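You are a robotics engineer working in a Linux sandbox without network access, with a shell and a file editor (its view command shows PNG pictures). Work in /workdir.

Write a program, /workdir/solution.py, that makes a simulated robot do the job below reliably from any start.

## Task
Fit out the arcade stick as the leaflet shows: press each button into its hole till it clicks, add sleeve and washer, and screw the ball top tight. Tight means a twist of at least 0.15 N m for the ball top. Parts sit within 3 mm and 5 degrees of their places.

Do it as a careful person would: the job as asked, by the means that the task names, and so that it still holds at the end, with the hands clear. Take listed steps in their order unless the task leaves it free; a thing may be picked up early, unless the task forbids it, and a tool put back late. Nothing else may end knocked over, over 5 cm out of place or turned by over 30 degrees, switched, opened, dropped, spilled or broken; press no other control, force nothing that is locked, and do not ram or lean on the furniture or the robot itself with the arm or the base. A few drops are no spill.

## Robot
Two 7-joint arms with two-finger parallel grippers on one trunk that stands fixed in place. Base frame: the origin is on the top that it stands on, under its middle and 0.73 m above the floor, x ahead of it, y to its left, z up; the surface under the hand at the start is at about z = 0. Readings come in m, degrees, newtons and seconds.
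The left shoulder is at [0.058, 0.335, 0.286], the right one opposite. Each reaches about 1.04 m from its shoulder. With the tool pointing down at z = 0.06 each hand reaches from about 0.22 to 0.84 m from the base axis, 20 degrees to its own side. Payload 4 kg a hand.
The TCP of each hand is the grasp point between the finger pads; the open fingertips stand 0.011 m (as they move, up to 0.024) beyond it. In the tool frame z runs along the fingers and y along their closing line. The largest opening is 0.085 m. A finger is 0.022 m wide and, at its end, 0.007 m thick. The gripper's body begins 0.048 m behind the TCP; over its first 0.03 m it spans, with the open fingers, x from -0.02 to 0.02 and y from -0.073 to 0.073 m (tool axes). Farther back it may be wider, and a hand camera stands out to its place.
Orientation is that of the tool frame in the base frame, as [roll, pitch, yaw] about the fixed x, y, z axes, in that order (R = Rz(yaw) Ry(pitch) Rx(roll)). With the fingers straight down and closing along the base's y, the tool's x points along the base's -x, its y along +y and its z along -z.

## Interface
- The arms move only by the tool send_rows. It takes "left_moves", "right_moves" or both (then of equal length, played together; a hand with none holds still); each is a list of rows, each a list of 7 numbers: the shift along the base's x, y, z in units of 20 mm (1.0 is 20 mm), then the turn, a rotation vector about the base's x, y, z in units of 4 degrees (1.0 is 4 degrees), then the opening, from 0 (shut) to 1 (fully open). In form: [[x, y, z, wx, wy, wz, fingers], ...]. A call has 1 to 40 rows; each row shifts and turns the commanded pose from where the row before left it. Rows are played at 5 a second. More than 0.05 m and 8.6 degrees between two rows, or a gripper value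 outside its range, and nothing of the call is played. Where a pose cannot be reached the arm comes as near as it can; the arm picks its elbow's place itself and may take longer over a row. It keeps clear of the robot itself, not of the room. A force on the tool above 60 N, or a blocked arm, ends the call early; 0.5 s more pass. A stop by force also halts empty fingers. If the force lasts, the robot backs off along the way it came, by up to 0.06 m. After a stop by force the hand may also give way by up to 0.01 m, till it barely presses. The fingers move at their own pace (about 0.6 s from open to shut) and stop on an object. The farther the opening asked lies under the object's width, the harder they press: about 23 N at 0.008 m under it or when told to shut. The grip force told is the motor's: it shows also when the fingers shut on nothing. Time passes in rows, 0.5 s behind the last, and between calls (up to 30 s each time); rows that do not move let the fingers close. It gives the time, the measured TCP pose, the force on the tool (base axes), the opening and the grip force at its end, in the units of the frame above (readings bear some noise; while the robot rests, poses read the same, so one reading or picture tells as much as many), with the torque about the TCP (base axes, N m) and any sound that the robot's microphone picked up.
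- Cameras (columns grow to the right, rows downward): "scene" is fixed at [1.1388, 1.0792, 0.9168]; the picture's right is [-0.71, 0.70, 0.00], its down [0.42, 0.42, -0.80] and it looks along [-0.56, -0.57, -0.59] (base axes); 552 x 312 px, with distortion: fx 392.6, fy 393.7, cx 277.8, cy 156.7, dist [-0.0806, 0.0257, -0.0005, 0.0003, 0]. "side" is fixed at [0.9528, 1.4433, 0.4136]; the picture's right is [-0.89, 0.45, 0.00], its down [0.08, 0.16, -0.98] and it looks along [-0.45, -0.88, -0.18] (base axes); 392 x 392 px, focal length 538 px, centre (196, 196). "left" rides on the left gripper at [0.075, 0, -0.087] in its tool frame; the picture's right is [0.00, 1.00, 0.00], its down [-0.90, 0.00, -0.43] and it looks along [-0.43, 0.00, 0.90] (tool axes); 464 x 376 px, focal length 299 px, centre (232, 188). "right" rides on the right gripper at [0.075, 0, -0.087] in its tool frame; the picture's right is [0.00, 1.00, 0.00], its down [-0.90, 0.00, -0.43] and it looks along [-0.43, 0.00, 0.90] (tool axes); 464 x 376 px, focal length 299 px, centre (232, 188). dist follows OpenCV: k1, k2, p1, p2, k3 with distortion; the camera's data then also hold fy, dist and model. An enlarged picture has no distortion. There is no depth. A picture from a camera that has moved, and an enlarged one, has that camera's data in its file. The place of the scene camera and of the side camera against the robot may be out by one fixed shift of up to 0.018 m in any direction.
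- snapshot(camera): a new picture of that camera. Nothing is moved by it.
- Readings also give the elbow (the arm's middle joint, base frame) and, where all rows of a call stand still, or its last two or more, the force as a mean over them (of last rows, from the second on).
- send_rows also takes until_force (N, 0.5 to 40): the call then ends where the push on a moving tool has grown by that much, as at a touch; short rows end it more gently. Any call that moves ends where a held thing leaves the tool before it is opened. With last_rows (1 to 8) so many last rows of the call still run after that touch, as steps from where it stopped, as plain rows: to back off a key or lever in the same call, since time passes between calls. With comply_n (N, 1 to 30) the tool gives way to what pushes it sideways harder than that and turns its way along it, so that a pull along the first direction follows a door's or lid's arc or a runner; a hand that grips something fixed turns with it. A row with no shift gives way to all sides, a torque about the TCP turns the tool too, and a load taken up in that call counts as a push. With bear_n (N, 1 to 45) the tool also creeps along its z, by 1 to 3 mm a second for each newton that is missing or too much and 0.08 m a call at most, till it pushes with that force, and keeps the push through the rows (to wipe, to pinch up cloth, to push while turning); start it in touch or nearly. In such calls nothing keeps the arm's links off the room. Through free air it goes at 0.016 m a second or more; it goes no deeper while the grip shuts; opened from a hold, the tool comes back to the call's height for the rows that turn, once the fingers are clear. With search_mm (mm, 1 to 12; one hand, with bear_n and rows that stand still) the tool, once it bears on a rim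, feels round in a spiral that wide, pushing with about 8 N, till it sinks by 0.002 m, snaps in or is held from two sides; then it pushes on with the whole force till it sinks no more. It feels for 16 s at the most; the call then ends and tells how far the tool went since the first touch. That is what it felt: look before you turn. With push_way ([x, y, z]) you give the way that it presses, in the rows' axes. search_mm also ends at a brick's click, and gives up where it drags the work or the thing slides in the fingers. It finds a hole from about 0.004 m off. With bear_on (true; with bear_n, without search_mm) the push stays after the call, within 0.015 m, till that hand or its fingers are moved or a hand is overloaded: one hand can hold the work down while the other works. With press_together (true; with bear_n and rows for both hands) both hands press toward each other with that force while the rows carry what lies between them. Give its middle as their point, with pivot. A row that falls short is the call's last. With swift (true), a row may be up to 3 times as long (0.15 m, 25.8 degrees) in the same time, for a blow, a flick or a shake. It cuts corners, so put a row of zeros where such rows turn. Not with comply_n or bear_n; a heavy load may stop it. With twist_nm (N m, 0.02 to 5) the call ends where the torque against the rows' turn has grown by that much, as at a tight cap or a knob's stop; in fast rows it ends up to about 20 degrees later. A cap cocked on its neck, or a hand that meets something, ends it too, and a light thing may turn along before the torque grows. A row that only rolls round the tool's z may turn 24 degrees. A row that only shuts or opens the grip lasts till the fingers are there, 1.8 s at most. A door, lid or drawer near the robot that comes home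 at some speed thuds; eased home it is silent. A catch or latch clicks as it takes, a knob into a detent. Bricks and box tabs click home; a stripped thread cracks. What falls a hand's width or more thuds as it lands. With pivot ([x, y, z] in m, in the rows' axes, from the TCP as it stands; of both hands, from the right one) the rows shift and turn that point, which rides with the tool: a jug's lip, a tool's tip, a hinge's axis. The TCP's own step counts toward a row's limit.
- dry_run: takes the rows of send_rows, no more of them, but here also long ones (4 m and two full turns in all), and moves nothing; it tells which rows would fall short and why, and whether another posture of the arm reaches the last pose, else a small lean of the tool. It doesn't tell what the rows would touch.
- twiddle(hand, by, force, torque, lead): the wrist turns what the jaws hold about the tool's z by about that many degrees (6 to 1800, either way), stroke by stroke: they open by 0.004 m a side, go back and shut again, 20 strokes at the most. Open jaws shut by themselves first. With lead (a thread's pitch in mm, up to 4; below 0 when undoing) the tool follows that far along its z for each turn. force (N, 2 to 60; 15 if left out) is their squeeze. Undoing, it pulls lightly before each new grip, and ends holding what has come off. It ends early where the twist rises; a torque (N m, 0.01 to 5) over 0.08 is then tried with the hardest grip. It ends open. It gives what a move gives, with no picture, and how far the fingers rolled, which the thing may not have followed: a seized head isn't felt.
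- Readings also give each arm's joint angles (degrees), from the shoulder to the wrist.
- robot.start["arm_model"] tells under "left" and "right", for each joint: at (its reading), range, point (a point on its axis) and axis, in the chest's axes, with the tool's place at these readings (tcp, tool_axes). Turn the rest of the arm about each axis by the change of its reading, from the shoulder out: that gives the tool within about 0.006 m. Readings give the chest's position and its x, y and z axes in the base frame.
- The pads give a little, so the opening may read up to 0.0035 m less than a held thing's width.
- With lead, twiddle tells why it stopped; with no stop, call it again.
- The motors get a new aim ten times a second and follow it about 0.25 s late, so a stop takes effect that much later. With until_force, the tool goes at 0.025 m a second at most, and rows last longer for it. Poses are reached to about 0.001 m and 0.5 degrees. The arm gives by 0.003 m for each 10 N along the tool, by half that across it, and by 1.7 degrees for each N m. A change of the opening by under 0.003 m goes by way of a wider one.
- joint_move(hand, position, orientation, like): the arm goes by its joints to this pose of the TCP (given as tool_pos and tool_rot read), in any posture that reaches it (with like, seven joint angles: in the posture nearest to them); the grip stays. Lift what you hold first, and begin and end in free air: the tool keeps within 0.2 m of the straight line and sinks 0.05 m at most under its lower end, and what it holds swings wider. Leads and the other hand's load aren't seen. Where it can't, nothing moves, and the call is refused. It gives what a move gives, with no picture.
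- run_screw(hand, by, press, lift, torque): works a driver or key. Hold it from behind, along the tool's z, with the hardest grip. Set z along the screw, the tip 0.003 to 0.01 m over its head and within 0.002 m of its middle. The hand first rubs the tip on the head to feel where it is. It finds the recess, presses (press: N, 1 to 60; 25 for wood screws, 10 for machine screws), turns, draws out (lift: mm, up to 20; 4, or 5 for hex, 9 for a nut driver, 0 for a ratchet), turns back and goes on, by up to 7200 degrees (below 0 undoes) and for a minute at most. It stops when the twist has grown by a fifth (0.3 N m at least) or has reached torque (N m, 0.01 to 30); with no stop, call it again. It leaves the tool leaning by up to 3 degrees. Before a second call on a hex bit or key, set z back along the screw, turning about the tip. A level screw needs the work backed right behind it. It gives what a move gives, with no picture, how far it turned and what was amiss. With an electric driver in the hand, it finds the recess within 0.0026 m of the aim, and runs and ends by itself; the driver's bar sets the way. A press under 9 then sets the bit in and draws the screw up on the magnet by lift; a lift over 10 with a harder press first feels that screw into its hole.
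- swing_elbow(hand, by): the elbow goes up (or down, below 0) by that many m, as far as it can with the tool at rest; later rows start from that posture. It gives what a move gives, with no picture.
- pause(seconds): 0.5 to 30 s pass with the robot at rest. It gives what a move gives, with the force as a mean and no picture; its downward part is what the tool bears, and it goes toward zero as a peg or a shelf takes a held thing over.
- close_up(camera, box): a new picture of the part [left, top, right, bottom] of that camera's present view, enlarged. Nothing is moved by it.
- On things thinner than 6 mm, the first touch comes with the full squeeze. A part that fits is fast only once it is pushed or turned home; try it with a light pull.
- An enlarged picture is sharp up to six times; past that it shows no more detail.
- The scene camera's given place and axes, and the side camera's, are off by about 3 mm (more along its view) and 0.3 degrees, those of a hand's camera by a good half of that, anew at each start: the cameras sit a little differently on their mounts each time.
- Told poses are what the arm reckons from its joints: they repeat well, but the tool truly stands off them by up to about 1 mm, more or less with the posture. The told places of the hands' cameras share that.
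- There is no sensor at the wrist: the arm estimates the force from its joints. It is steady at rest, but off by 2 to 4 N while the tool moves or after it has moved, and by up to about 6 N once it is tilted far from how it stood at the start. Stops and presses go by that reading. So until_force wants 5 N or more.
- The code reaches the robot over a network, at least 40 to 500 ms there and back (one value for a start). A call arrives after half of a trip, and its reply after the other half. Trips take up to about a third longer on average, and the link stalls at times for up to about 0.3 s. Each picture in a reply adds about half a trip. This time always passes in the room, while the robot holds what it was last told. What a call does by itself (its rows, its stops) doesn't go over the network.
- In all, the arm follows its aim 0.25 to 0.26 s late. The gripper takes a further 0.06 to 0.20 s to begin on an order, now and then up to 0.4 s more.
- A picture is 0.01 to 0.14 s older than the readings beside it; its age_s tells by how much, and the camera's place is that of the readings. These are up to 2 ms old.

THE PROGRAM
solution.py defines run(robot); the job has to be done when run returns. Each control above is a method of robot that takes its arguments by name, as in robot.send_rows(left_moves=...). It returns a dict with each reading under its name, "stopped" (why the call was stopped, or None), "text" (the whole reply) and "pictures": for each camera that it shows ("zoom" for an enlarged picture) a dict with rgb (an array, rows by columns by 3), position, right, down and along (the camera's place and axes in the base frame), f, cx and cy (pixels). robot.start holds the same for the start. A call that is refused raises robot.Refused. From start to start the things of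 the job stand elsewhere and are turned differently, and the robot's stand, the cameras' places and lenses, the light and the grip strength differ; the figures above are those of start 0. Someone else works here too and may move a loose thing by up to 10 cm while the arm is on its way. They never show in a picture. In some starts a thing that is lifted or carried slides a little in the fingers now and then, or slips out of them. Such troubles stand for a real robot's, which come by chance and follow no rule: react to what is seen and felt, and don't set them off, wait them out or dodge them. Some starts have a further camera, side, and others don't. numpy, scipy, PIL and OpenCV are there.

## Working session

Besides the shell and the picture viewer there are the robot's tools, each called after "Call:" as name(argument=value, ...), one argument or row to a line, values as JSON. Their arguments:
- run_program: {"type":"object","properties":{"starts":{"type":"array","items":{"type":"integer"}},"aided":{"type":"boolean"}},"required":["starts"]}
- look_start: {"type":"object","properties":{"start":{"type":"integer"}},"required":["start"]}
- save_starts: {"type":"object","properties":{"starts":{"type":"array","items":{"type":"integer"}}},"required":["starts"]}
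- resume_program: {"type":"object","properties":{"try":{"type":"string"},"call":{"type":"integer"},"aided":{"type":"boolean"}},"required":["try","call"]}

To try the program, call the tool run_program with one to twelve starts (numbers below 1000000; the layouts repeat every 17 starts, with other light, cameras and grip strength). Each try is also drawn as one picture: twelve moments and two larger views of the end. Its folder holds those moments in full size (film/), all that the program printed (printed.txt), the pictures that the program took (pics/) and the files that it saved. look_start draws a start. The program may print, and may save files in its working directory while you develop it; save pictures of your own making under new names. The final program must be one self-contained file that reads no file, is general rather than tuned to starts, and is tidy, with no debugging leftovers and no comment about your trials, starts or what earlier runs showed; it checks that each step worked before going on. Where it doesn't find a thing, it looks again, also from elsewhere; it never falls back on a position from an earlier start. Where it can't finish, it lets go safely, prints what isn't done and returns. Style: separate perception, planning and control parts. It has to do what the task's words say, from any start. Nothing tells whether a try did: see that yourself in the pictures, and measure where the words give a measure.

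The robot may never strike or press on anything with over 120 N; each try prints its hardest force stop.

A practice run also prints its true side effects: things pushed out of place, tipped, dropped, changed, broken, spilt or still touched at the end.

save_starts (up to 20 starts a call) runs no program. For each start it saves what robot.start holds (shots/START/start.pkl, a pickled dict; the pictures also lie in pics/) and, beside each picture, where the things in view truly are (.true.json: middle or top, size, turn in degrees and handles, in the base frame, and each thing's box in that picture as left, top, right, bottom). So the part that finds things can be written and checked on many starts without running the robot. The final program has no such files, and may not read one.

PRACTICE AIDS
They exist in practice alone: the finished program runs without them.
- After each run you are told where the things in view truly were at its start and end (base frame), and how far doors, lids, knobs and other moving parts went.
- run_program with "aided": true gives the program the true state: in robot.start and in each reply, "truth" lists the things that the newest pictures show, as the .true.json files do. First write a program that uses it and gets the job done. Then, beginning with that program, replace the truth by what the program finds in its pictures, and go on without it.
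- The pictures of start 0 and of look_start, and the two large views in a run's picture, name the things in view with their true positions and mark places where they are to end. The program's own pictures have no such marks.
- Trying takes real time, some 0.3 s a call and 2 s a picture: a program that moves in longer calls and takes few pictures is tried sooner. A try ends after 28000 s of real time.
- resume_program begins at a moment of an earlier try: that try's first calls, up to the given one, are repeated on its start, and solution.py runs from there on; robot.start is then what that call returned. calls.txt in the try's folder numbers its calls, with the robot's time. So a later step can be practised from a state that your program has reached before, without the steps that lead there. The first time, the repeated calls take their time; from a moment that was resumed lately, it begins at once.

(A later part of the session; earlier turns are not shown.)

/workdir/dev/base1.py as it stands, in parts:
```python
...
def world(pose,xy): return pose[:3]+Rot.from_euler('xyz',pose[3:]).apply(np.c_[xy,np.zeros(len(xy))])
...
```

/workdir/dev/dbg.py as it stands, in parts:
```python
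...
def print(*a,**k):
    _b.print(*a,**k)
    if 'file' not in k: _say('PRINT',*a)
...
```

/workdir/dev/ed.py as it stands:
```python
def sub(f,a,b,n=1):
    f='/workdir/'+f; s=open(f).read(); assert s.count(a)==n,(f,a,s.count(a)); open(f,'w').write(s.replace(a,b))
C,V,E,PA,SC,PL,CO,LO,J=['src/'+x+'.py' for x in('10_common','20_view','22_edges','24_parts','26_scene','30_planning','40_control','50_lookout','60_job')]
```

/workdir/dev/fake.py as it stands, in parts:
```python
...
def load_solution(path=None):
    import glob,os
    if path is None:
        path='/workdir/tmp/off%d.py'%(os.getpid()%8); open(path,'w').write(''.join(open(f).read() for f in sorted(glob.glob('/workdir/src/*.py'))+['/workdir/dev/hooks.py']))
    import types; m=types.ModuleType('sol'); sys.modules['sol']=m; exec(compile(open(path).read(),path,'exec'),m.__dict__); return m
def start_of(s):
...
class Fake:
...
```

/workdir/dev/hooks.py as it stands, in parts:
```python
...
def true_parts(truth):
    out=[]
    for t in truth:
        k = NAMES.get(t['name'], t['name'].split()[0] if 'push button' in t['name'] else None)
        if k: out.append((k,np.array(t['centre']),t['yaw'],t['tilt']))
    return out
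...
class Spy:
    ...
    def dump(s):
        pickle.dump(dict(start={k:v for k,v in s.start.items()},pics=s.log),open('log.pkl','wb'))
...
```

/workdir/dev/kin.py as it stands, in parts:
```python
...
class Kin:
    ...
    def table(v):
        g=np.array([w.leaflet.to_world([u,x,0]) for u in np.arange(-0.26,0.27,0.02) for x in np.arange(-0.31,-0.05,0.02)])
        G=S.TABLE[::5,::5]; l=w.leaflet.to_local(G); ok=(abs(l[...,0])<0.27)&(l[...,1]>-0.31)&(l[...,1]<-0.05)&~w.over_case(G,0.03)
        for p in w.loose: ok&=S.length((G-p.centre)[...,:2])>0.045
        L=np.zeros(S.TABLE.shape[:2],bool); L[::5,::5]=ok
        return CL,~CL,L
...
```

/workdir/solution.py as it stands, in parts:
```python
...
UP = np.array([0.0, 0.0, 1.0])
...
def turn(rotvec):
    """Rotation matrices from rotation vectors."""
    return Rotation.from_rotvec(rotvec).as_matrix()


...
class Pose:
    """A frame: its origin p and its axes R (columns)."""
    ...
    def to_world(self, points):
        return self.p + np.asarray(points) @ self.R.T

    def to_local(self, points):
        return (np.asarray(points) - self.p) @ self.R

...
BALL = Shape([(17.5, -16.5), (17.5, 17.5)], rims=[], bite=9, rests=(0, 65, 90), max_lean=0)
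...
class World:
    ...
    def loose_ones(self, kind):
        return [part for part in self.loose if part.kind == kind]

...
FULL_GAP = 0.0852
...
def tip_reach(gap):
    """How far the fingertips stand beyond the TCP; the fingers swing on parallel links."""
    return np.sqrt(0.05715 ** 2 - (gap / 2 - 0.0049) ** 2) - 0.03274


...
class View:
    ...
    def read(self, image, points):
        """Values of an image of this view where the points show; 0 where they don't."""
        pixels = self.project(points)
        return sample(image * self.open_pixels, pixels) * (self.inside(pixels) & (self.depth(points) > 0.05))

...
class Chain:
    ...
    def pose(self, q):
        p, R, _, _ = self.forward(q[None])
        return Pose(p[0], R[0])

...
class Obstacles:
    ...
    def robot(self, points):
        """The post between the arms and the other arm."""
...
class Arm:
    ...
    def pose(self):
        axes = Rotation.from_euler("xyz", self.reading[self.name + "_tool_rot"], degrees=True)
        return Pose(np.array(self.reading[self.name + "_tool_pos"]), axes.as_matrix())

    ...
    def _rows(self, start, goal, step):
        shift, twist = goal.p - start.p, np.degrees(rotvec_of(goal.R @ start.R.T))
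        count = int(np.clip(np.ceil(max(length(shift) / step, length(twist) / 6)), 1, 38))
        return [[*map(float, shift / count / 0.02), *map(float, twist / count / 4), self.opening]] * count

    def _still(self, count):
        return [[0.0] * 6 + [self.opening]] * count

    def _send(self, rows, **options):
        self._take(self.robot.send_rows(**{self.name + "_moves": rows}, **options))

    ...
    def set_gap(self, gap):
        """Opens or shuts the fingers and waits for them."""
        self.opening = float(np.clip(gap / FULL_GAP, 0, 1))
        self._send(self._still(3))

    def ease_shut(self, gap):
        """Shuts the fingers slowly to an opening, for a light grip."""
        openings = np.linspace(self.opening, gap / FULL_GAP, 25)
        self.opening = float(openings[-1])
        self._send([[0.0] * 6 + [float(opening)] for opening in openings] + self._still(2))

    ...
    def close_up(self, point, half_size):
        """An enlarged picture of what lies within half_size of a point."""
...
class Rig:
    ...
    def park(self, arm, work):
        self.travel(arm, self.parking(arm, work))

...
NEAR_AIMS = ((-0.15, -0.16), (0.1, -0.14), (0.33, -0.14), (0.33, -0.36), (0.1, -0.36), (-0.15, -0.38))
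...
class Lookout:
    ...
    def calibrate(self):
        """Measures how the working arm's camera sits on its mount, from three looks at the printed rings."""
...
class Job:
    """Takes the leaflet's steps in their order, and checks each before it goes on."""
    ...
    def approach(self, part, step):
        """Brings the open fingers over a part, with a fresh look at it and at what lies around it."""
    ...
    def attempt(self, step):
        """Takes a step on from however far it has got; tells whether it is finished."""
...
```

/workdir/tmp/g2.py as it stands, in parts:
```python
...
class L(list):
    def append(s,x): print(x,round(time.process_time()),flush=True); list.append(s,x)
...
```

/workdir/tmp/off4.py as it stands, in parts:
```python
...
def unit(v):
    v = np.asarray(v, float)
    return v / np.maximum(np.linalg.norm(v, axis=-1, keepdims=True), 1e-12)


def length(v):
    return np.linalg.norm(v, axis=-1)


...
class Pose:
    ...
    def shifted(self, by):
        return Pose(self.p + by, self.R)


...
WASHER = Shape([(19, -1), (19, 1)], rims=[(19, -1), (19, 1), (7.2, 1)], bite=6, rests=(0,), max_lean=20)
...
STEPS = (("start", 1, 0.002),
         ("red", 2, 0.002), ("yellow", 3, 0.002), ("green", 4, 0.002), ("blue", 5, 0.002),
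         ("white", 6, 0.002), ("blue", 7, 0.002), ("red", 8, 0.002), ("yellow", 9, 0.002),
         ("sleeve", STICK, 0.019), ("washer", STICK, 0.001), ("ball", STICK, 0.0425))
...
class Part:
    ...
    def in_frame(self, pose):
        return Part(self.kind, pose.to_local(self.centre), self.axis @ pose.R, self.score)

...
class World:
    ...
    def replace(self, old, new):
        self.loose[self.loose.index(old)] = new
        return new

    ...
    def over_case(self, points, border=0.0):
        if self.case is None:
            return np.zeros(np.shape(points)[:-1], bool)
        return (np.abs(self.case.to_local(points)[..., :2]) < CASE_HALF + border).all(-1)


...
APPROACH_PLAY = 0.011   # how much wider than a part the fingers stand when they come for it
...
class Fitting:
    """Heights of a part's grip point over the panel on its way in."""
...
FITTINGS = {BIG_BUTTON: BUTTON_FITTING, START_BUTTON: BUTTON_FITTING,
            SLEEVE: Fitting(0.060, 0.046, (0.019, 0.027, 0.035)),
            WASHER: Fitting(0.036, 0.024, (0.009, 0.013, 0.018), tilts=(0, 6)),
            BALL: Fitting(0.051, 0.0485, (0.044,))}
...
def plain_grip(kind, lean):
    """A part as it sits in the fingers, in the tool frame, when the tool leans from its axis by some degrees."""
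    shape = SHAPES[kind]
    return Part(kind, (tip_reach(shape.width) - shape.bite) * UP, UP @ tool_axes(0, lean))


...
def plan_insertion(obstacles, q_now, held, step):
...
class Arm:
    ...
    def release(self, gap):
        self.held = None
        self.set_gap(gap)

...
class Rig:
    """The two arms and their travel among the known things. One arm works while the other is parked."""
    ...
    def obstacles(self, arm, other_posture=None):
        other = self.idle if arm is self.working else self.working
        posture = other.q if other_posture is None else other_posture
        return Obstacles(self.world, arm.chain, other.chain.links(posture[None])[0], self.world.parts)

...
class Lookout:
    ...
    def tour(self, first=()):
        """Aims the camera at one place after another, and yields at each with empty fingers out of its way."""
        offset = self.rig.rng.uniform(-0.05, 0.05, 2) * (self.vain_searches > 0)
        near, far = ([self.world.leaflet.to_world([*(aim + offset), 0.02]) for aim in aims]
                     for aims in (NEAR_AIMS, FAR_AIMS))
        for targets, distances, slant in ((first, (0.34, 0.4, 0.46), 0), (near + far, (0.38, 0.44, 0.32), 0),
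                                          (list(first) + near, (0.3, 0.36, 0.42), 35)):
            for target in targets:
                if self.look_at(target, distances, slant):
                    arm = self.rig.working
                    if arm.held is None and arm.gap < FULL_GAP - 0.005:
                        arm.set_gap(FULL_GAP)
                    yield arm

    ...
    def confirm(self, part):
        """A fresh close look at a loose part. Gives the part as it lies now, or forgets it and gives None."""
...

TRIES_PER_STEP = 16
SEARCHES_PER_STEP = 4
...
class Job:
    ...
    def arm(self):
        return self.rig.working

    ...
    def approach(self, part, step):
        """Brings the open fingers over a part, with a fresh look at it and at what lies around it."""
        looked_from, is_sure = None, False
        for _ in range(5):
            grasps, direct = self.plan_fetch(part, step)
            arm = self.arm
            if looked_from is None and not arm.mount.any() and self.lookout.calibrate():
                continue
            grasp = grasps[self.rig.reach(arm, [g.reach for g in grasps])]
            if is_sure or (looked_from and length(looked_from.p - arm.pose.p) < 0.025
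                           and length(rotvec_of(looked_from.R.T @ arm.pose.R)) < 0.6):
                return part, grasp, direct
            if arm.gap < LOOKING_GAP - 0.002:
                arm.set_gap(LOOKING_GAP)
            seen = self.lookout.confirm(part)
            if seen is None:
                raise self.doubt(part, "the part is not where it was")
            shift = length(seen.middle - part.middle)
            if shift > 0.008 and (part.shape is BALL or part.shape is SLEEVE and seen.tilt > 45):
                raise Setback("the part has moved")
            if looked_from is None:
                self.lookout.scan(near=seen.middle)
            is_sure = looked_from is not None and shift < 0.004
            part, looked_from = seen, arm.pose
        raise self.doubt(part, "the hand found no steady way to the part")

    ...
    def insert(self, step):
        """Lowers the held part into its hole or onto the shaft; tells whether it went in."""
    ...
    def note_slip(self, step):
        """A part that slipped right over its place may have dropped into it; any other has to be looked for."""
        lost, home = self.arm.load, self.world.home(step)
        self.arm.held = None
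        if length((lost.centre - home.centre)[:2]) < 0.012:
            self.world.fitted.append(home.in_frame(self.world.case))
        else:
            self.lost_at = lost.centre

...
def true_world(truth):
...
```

View /workdir/tmp/a.png

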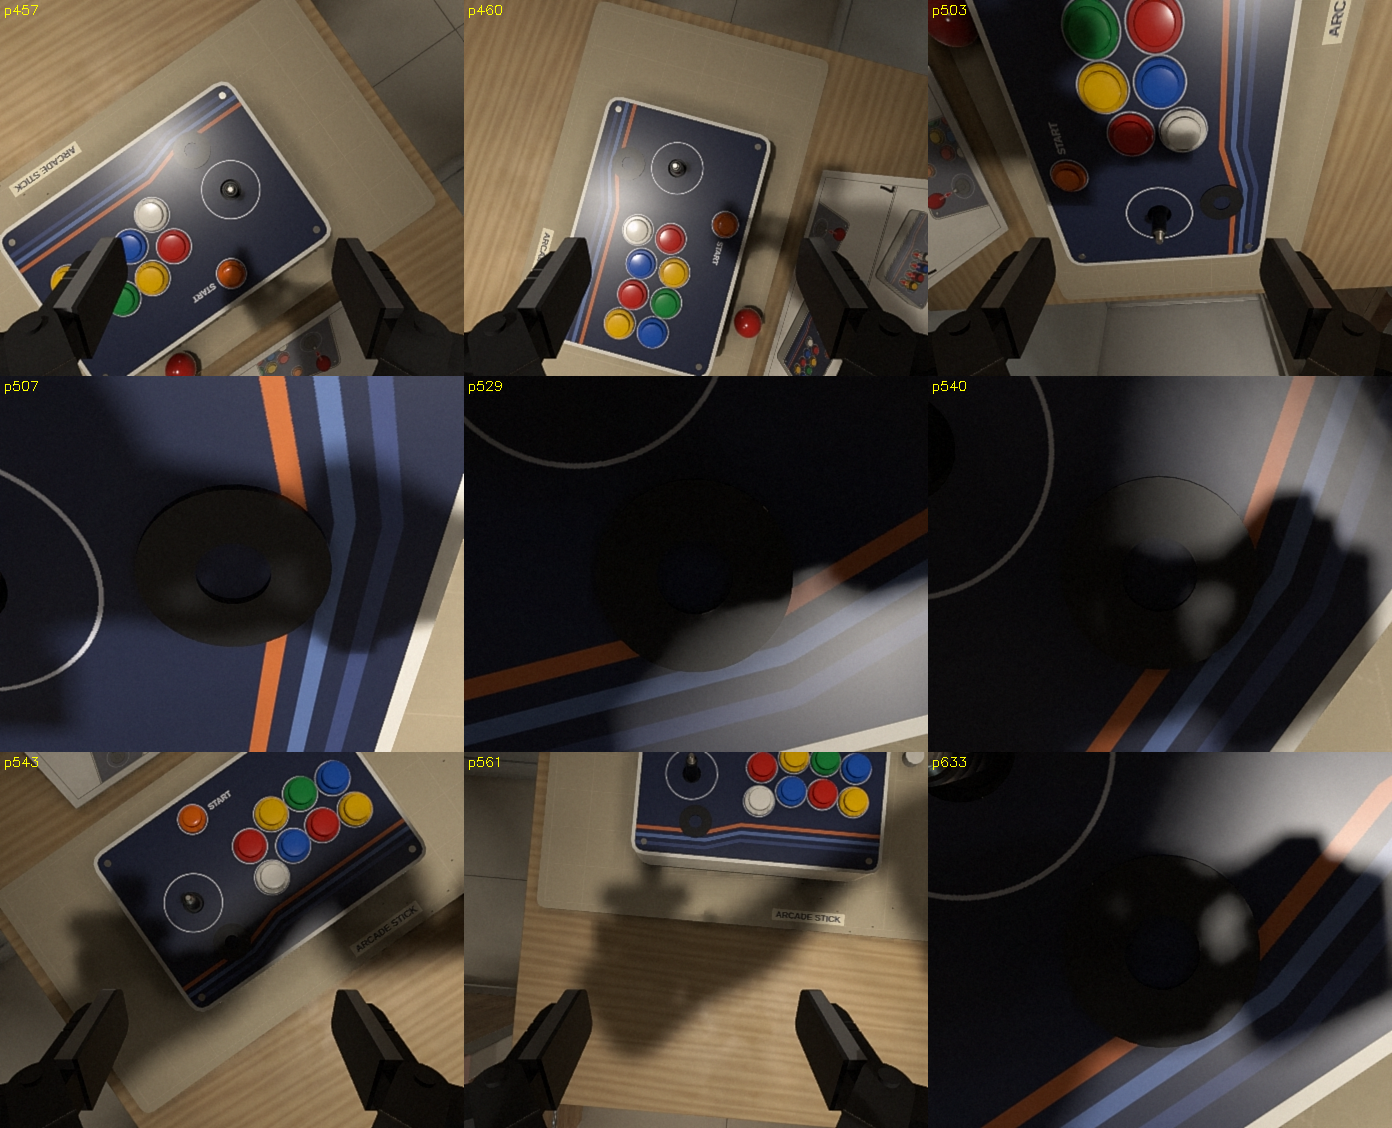

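```bash
cd /workdir && cp -r src src_bak_1240 && python3 - <<'EOF'
import sys; sys.path.insert(0,'dev')
from ed import *
sub(J,'''        """A part that slipped right over its place may have dropped into it; any other has to be looked for."""
        lost, home = self.arm.load, self.world.home(step)
        self.arm.held = None
''','''        """A part that slipped right over its place may have dropped into it; any other has to be looked for."""
        lost, home = self.arm.load, self.world.home(step)
        self.arm.release(self.arm.gap + APPROACH_PLAY)     # the emptied fingers may have shut on the shaft
''')
sub(J,'''            seen = self.lookout.confirm(part)
            if seen is None:
''','''            seen = self.lookout.confirm(part)
            if seen is None and part.shape is WASHER and part.score and self.world.over_case(part.centre):
                # In the hand's shadow it may not show on the dark panel, so the last look is good for one try.
                self.world.loose.append(replace(part, score=0.0))
                return self.world.loose[-1], grasp, direct
            if seen is None:
''')
sub(LO,'''        for targets, distances, slant in ((first, (0.34, 0.4, 0.46), 0), (near + far, (0.38, 0.44, 0.32), 0),
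                                          (list(first) + near, (0.3, 0.36, 0.42), 35)):''','''        for targets, distances, slant in ((first, (0.34, 0.4, 0.46), 0), (first, (0.3, 0.36, 0.42), 35),
                                          (near + far, (0.38, 0.44, 0.32), 0),
                                          (list(first) + near, (0.3, 0.36, 0.42), 35)):''')
sub(J,'TRIES_PER_STEP = 16','TRIES_PER_STEP = 24')
EOF
sed -n 60,140p dev/kin.py; cat dev/fake.py | head -70
```

```text
    def close_up(s,camera,box): return dict(text='',pictures={'zoom':s.pic(camera)})
def shirt_mask(n):
    T=start_of(n)['truth']; c=np.array([t for t in T if 'shirt' in t['name']][0]['centre']); w=S.true_world(T)
    m,c0,R0=pickle.load(open('/workdir/tmp/shirt.pkl','rb'))
    src=c0+((S.TABLE-c)@w.leaflet.R)@R0.T
    return S.sample(m.astype(np.float32),(src-S.TABLE[0,0])[...,1::-1]/S.CELL)>0.5
def go(n,seed):
    K=Kin(n,seed); w=K.w
    S.find_leaflet=lambda v:w.leaflet
    S.refine_leaflet=lambda v,f:f
    S.find_case=lambda v,m:w.case if v.sees(w.case.p[None])[0] else None
    S.fit_case=lambda v,c,m,*a:(w.case,m+1e-9*(len(v)>1),0.9 if all(v and x.inside(x.project(c.to_world(S.RINGS*[1,1,0]))).any() for x in v) else 0)
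    def spots(v,h):
        o={}
        for p in K.parts:
            if v.sees(p.middle[None],0.005)[0] and not w.over_case(p.centre): o.setdefault(p.kind,[]).append(p.middle)
        return o
    S.spot_parts=spots
    S.spot_washers=lambda v,w_:S.spot_parts(v,0).get('washer',[])
    def ident(v,k,near,floor,hint=None,fallen=False):
        c=[p for p in K.parts if p.kind==k and S.length(p.middle-near)<0.02]
        if c and not v.sees(c[0].middle[None])[0]: K.log.append('HIDDEN'); return None
        return S.Part(k,c[0].centre,c[0].axis if k!='ball' else S.UP,0.9) if c else None
    S.identify_part=ident
    S.match_held=lambda v,h:K.held
    S.match_part=lambda v,g,*a:g[0]
    def hole(v,b):
        a=[p for p in K.parts if p.kind=='ball'][0].axis
        return a if S.angle_between(-a,v.eye-b.centre)<70 else None
    S.find_hole=hole
    CL=shirt_mask(n)
    def table(v):
        g=np.array([w.leaflet.to_world([u,x,0]) for u in np.arange(-0.26,0.27,0.02) for x in np.arange(-0.31,-0.05,0.02)])
        G=S.TABLE[::5,::5]; l=w.leaflet.to_local(G); ok=(abs(l[...,0])<0.27)&(l[...,1]>-0.31)&(l[...,1]<-0.05)&~w.over_case(G,0.03)
        for p in w.loose: ok&=S.length((G-p.centre)[...,:2])>0.045
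        L=np.zeros(S.TABLE.shape[:2],bool); L[::5,::5]=ok
        return CL,~CL,L
    S.map_table=table
    t=time.time()
    try: S.Job(K).run()
    except Exception: traceback.print_exc()
    print('L',n,'sim %.0f calls %d cpu %.0f'%(K.r['t'],K.n,time.time()-t),' '.join(x for x in K.log if x!='in'),flush=True)
for a in sys.argv[1:] if __name__=='__main__' else ():
    n,_,seed=a.partition(':'); go(int(n),int(seed or 0))
"""Kinematic stand-in for quick planner checks."""
import pickle,sys,numpy as np,time
def load_solution(path=None):
    import glob,os
    if path is None:
        path='/workdir/tmp/off%d.py'%(os.getpid()%8); open(path,'w').write(''.join(open(f).read() for f in sorted(glob.glob('/workdir/src/*.py'))+['/workdir/dev/hooks.py']))
    import types; m=types.ModuleType('sol'); sys.modules['sol']=m; exec(compile(open(path).read(),path,'exec'),m.__dict__); return m
def start_of(s):
    import json
    d=pickle.load(open(f'/workdir/shots/{s}/start.pkl','rb')); th={}
    import glob
    T=json.load(open(f'/workdir/shots/{s}/pics/000_scene.true.json'))['things']
    for f in glob.glob(f'/workdir/shots/{s}/pics/*.true.json'):
        for t in json.load(open(f))['things']:
            if t['name'] not in [x['name'] for x in T]: T.append(t)
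    d['truth']=T; return d
class Fake:
    class Refused(Exception): pass
    def __init__(s,S,start):
        s.S=S; s.start=start_of(start); s.r=dict(s.start); s.r['text']=''; s.r['pictures']={}
    def joint_move(s,hand,position,orientation,like):
        s.r=dict(s.r); s.r['t']+=1+np.abs(np.array(like)-s.r[hand+'_joint angles']).max()/20
        s.r[hand+'_tool_pos']=position; s.r[hand+'_tool_rot']=orientation; s.r[hand+'_joint angles']=like; return s.r
    def pic(s,c):
        if c not in('left','right'): return s.start['pictures'][c]
        S=s.S; R=S.Rotation.from_euler('xyz',s.r[c+'_tool_rot'],degrees=True).as_matrix(); A=S.CAMERA_AXES@R.T
        return dict(s.start['pictures'][c],position=s.r[c+'_tool_pos']+R@S.CAMERA_PLACE,right=A[0],down=A[1],along=A[2])
    def snapshot(s,camera): return dict(text='',pictures={camera:s.pic(camera)})
    def close_up(s,camera,box): return dict(text='',pictures={'zoom':s.pic(camera)})
```

```bash
cd /workdir && cat > dev/near.py <<'EOF'
import sys; sys.path.insert(0,'/workdir/dev')
from fake import *
S=load_solution(); np.set_printoptions(precision=3,suppress=True,linewidth=200)
F=Fake(S,1); w=S.true_world(F.start['truth']); w.loose=[]
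rig=S.Rig(F,w); arm=rig.working; print('limits',np.degrees(arm.chain.limits).round(0).tolist(), 'links',np.diff(arm.chain.points[[1,3,5],2]), arm.chain.tcp-arm.chain.points[5])
c0=w.case; stick=w.home(S.STEPS[11]).centre; out=S.unit((stick-arm.chain.shoulder)*[1,1,0]); d0=S.length((stick-arm.chain.shoulder)[:2]); print('d0',d0)
w.fitted=[w.home(s).in_frame(w.case) for s in S.STEPS[:11]]
for d in (0.215,0.21,0.205,0.2,0.19,0.18,0.17,0.16,0.15):
    w.case=c0.shifted(out*(d-d0)); o=rig.obstacles(arm,np.zeros(7)); row=[]
    for tilt in (0,2,4,6):
        S.FITTINGS[S.BALL]=S.Fitting(0.051,0.0485,(0.044,),(tilt,))
        r=S.plan_insertion(o,arm.q,S.plain_grip('ball',0),S.STEPS[11])
        row.append('%d:%s'%(tilt,'-' if not r else 'c%.1f bend %d'%(r[0].cost,np.degrees(r[0].hover[3]))))
    w2=w.fitted; 
    for k in (9,10):
        w.fitted=w2[:k]; o=rig.obstacles(arm,np.zeros(7))
        row.append(S.STEPS[k][0]+':'+''.join('+' if S.plan_insertion(o,arm.q,S.plain_grip(S.STEPS[k][0],l),S.STEPS[k]) else '-' for l in (0,10,-10,19,-19)))
    w.fitted=w2
    print(d,row)
for n in range(17):
    w=S.true_world(start_of(n)['truth']); print(n,round(S.length((w.home(S.STEPS[11]).centre-arm.chain.shoulder)[:2]),3),end='; ')
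EOF
OMP_NUM_THREADS=1 python3 dev/near.py
```

```text
limits [[-175.0, 175.0], [-126.0, 126.0], [-175.0, 175.0], [2.0, 145.0], [-175.0, 175.0], [-117.0, 117.0], [-175.0, 175.0]] links [0.421 0.314] [ 0.   -0.    0.31]
d0 0.21278841899170012
0.215 ['0:c2.3 bend 137', '2:c1.6 bend 136', '4:c1.0 bend 134', '6:c0.7 bend 133', 'sleeve:+++++', 'washer:+++++']
0.21 ['0:c2.7 bend 138', '2:c2.0 bend 136', '4:c1.2 bend 135', '6:c0.8 bend 134', 'sleeve:+++++', 'washer:+++++']
0.205 ['0:c3.5 bend 137', '2:c2.3 bend 137', '4:c1.6 bend 136', '6:c1.1 bend 135', 'sleeve:+++++', 'washer:+++++']
0.2 ['0:c3.8 bend 138', '2:c2.8 bend 138', '4:c2.0 bend 136', '6:c1.5 bend 135', 'sleeve:+++++', 'washer:+++++']
0.19 ['0:-', '2:c3.7 bend 137', '4:c2.8 bend 138', '6:c2.1 bend 136', 'sleeve:-++++', 'washer:+++++']
0.18 ['0:-', '2:-', '4:c3.7 bend 137', '6:c2.9 bend 136', 'sleeve:-++++', 'washer:+++++']
0.17 ['0:-', '2:-', '4:-', '6:c3.6 bend 137', 'sleeve:-++++', 'washer:-++++']
0.16 ['0:-', '2:-', '4:-', '6:-', 'sleeve:-++++', 'washer:-++++']
0.15 ['0:-', '2:-', '4:-', '6:-', 'sleeve:-++++', 'washer:-++++']
0 0.561; 1 0.213; 2 0.547; 3 0.515; 4 0.571; 5 0.4; 6 0.298; 7 0.568; 8 0.492; 9 0.527; 10 0.273; 11 0.203; 12 0.203; 13 0.346; 14 0.541; 15 0.45; 16 0.478; 
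```

```bash
cd /workdir && cat dev/hooks.py | head -80; cat dev/build.sh
```

```text
# ---------------------------------------------------------------- dev hooks
import pickle, time as _time
np.set_printoptions(precision=4, suppress=True, linewidth=200)
NAMES = {'small start button':'start','shaft sleeve':'sleeve','dust washer':'washer','ball top':'ball'}
def true_parts(truth):
    out=[]
    for t in truth:
        k = NAMES.get(t['name'], t['name'].split()[0] if 'push button' in t['name'] else None)
        if k: out.append((k,np.array(t['centre']),t['yaw'],t['tilt']))
    return out
def true_world(truth):
    w=World()
    for t in truth:
        if t['name']=='arcade stick case': w.case=Pose(np.r_[t['centre'][:2],PANEL_HEIGHT],turn([0,0,np.radians(t['yaw'])]))
        if t['name']=='project mat':
            R=turn([0,0,np.radians(t['yaw'])]); w.leaflet=Pose(np.r_[t['centre'][:2],0]+R@[0,0.176,0],R)
        if 't-shirt' in t['name']: w.shirt=np.array(t['corners'])[:,:2]
    if w.leaflet is None:
        t=[t for t in truth if t['name']=='dust washer'][0]; R=turn([0,0,np.radians(t['yaw'])])
        w.leaflet=Pose(np.r_[t['centre'][:2],0]+R@[-0.118,0.176-0.08,0],R)
    for k,c,yaw,tilt in true_parts(truth):
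        s=SHAPES[k]; a=direction(yaw,tilt); w.loose.append(Part(k,c-a*(s.top+s.bottom)/2,a))
    return w
class OutOfTime(Exception): pass
REAL_CAP=90*60
class Spy:
    def __init__(s,robot):
        s.r=robot; s.start=robot.start; s.Refused=robot.Refused; s.log=[]; s.n=0; s.last=robot.start; s.npic=0; s.t0=_time.time()
        s.f=open('calls.log','w'); s.truth=robot.start.get('truth')
    def __getattr__(s,name):
        def call(**kw):
            s.n+=1; t=_time.time()
            if t-s.t0>REAL_CAP: raise OutOfTime()
            try: r=getattr(s.r,name)(**kw)
            except s.Refused as e:
                print(s.n,name,'REFUSED',e,{k:(np.round(v,3).tolist() if k!='hand' and 'moves' not in k and k!='camera' else '') for k,v in kw.items()},file=s.f,flush=True); raise
            if 'left_tool_pos' in r: s.last=r
            if r.get('truth'): s.truth=r['truth']
            h=kw.get('hand') or ('left' if 'left_moves' in kw else 'right' if 'right_moves' in kw else kw.get('camera'))
            txt=' / '.join(l for l in r['text'].split('\n') if not l.startswith(('t:','left_','right_','chest','left joints','right joints'))).replace('the force on the tool changed by as much as was asked; the commanded pose now lies on the row\'s line, as far along as the tool got','TOUCH')
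            if 'left_tool_pos' in r and h in('left','right'):
                print(s.n,name,h[0],'t',r['t'],'real %.0f'%(_time.time()-s.t0),r[h+'_tool_pos'],r[h+'_tool_rot'],'F',r[h+'_ft_force'],'gap',r[h+'_finger_gap'],'q',[round(x) for x in r[h+'_joint angles']],{k:v for k,v in kw.items() if k in('until_force','search_mm','by')} or '',txt,file=s.f,flush=True)
            else: print(s.n,name,h,txt[:200] if name=='dry_run' else '',file=s.f,flush=True)
            for c,p in r.get('pictures',{}).items():
                cv2.imwrite(f'p{s.n:03d}.png',np.asarray(p['rgb'])[:,:,::-1])
                s.log.append(dict(n=s.n,cam=h,zoom=c=='zoom',pic={k:v for k,v in p.items() if k!='rgb'},reading={k:v for k,v in s.last.items() if k not in('pictures','truth','text','arm_model')},truth=s.truth,note=dict(NOTE)))
            return r
        return call
    def dump(s):
        pickle.dump(dict(start={k:v for k,v in s.start.items()},pics=s.log),open('log.pkl','wb'))
NOTE={}
#!/bin/bash
cd /workdir; cat src/*.py "$@" > solution.py
```

```bash
cd /workdir && cat > dev/exp3.py <<'EOF'

# dev experiment: ball put on askew; washer grips
REAL_CAP=13*60
def _exp(robot):
    global STEPS
    job=Job(robot); w=job.world; t=true_world(robot.start['truth'])
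    w.case,w.leaflet,w.loose=t.case,t.leaflet,t.loose
    for p in w.loose: w.table.append(p.centre[:2])
    rig,look=job.rig,job.lookout
    rig.park(rig.idle,[w.leaflet.to_world([u,v,0]) for u,v in NEAR_AIMS])
    look.calibrate()
    seed=int(abs(robot.start['right_tool_pos'][0])*1e4); tilt=(3,6)[seed%2]
    FITTINGS[BALL]=Fitting(0.051,0.0485,(0.044,),(tilt,))
    job.next_part=lambda step:w.loose_ones(step[0])[0]
    all_steps=STEPS; STEPS=(STEPS[11],)+STEPS[:11]
    try: _b.print('BALL tilt',tilt,'ok',job.attempt(STEPS[0]),'calls',SPY.n,'real',round(_time.time()-SPY.t0),[x for x in true_parts(SPY.truth) if x[0]=='ball'])
    except Setback as e: _b.print('BALL tilt',tilt,'setback',e); job.arm.release(0.05)
    step=all_steps[10]
    part,grasp,_=job.approach(w.loose_ones('washer')[0],step); arm=job.arm
    def washer():
        tr=[x for x in true_parts(SPY.truth) if x[0]=='washer']; return tr and tr[0]
    def go(goal,step=0.012,pre=[]):
        arm._send(pre+arm._rows(arm.aim,goal,step)+arm._still(1)); arm.aim=goal
    R0=arm.aim.R; off=arm.aim.p-arm.pose.p; k=seed; tr=washer(); c0=tr[1].copy(); arm.set_gap(0.049)
    while True:
        k+=1; v=('fast','ease6','ease9')[k%3]
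        R=turn(UP*np.radians((k*17)%45-22))@R0
        g=Pose(np.r_[tr[1][:2],c0[2]]+off-R@[0,0,tip_reach(0.038)-0.006]+np.r_[rig.rng.normal(0,0.0007,2),0],R)
        go(g.shifted(0.012*UP)); go(g,0.004)
        if v=='fast': arm.set_gap(0)
        else: arm.ease_shut(0.038-int(v[-1])/1000)
        go(g.shifted(0.02*UP),0.008); arm.close_up(arm.pose.to_world([0,0,0.017]),0.03); t2=washer()
        _b.print('WASHER',v,'yaw',round((np.degrees(np.arctan2(R[1,1],R[0,1]))-tr[2])%45),'gap',arm.gap,'grip',arm.reading['left_gripper_force'],(arm.pose.to_local(t2[1])*1000).round(1),'tilt',t2[3])
        if arm.gap<0.034 or arm.reading['left_gripper_force']<1: return
        go(g.shifted((c0+[0,0,0.001]-t2[1])+0.02*UP),0.005); arm.opening=0.049/FULL_GAP; go(g.shifted(0.02*UP),0.01,arm._still(5))
        arm.close_up(c0,0.03); tr=washer()
        if length(tr[1]-c0)>0.005 or tr[3]>3: _b.print('odd',tr); return
def run(robot):
    global SPY
    SPY=Spy(robot)
    try: _exp(SPY)
    except Setback as e: _b.print('setback',e)
    except OutOfTime: _b.print('out of time')
    finally: SPY.dump(); _b.print('calls',SPY.n,'t',SPY.last['t'])
EOF
cat dev/dbg.py | head -60; dev/build.sh dev/hooks.py dev/dbg.py dev/exp3.py; python3 -c "import ast;ast.parse(open('solution.py').read())"
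```

```text
# ---------------------------------------------------------------- dev tracing
import builtins as _b
def _say(*a): _b.print('   #',*a,file=SPY.f,flush=True)
def _fmt(p): return p and f"{p.kind} {(p.centre*1000).round(1)} ax {p.axis.round(3)} tilt {p.tilt:.1f} sc {p.score:.2f}"
def _overlay(view,parts):
    im=np.ascontiguousarray(np.clip(255*(view.rgb[:,:,::-1]/max(np.percentile(view.rgb,99),120))**0.8,0,255).astype(np.uint8))
    for p in parts:
        if p is None: continue
        for u,v in view.project(outline(p,view,0.0012)[0]): cv2.circle(im,(int(u*16),int(v*16)),12,(0,255,255) if p.kind!='yellow' else (255,0,0),-1,cv2.LINE_AA,4)
    cv2.imwrite(f'o{SPY.n:03d}.jpg',im)
def _truth(p):
    if p is None or not SPY.truth: return ''
    t=[t for t in true_parts(SPY.truth) if t[0]==p.kind]
    if not t: return ''
    t=min(t,key=lambda t:length(t[1]-p.middle)); return f"| err {((p.middle-t[1])*1000).round(1)} true tilt {t[3]}"
def _wrap(name,after):
    f=globals()[name]
    def g(*a,**k):
        t=_time.process_time(); r=f(*a,**k); after(r,a,_time.process_time()-t); return r
    globals()[name]=g
_wrap('identify_part',lambda r,a,t:(_say('identify',a[1],(a[2]*1000).round(),'->',_fmt(r),_truth(r)),_overlay(a[0],[r])))
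_wrap('match_held',lambda r,a,t:(_say('held',_fmt(a[1]),'->',_fmt(r),_truth(r and r.out_of_frame(a[0].tool))),_overlay(a[0],[r and r.out_of_frame(a[0].tool)])))
_wrap('find_hole',lambda r,a,t:(_say('hole',r),_overlay(a[0],[a[1]])))
_wrap('fit_case',lambda r,a,t:_say('case',(r[0].p*1000).round(1),np.degrees(rotvec_of(r[0].R)).round(2),'moved',((r[0].p-a[1].p)*1000).round(1),'share %.2f'%r[2],*(('mount',(r[1][:3]*1000).round(2),np.degrees(r[1][3:]).round(2)) if len(a[0])>1 else ())))
_wrap('plan_pick',lambda r,a,t:_say('plan_pick',_fmt(a[2]),'lean<=',a[3],'->',r and ('cost %.1f clear %.1f'%(r[0].reach.cost,r[0].reach.clearance*1000),'lean',round(angle_between(r[0].held.axis,-UP)),'low',r[0].low),'cpu %.1f'%t))
_wrap('plan_route',lambda r,a,t:(r is None or t>1) and _say('route',r and len(r),'cpu %.1f'%t))
def _method(cls,name,after=None):
    f=getattr(cls,name)
    def g(self,*a,**k):
        _say('>>',name,*[x if isinstance(x,tuple) else '' for x in a]); r=f(self,*a,**k)
        if after: after(self,r,a)
        return r
    setattr(cls,name,g)
for _n in('approach','pick','put_down','carry','leave_in_place','press','look_at_place','twist','screw','attempt','withdraw'): _method(Job,_n)
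_method(Job,'insert',lambda s,r,a:_say('inserted',r,'height %.1f'%(1000*s.height())))
for _n in('search','calibrate','locate_case','inspect_ball','inspect_sleeve'): _method(Lookout,_n)
_mp=match_part
def _cp(self,step,f=Lookout.check_place):
    global match_part
    def m(view,*a):
        r=_mp(view,*a); _overlay(view,[r]); return r
    match_part=m
    try: r=f(self,step)
    finally: match_part=_mp
    _say('place',_fmt(r),'offset',r and (self.world.home(step).frame.to_local(r.centre)*1000).round(1),_truth(r)); return r
Lookout.check_place=_cp
def print(*a,**k):
    _b.print(*a,**k)
    if 'file' not in k: _say('PRINT',*a)
_run=run
def run(robot):
    global SPY
    SPY=Spy(robot)
    try: _run(SPY)
    except OutOfTime: _b.print('OUT OF REAL TIME')
    finally:
        SPY.dump(); _b.print('calls',SPY.n,'t',SPY.last['t'],'cpu',round(_time.process_time()))
_wrap('refine_leaflet',lambda r,a,t:_say('leaflet moved',(a[1].to_local(r.p)*1000).round(),np.degrees(rotvec_of(r.R@a[1].R.T))[2].round(1),'at',r.to_world(LEAFLET_TOP/2).round(3)))
```

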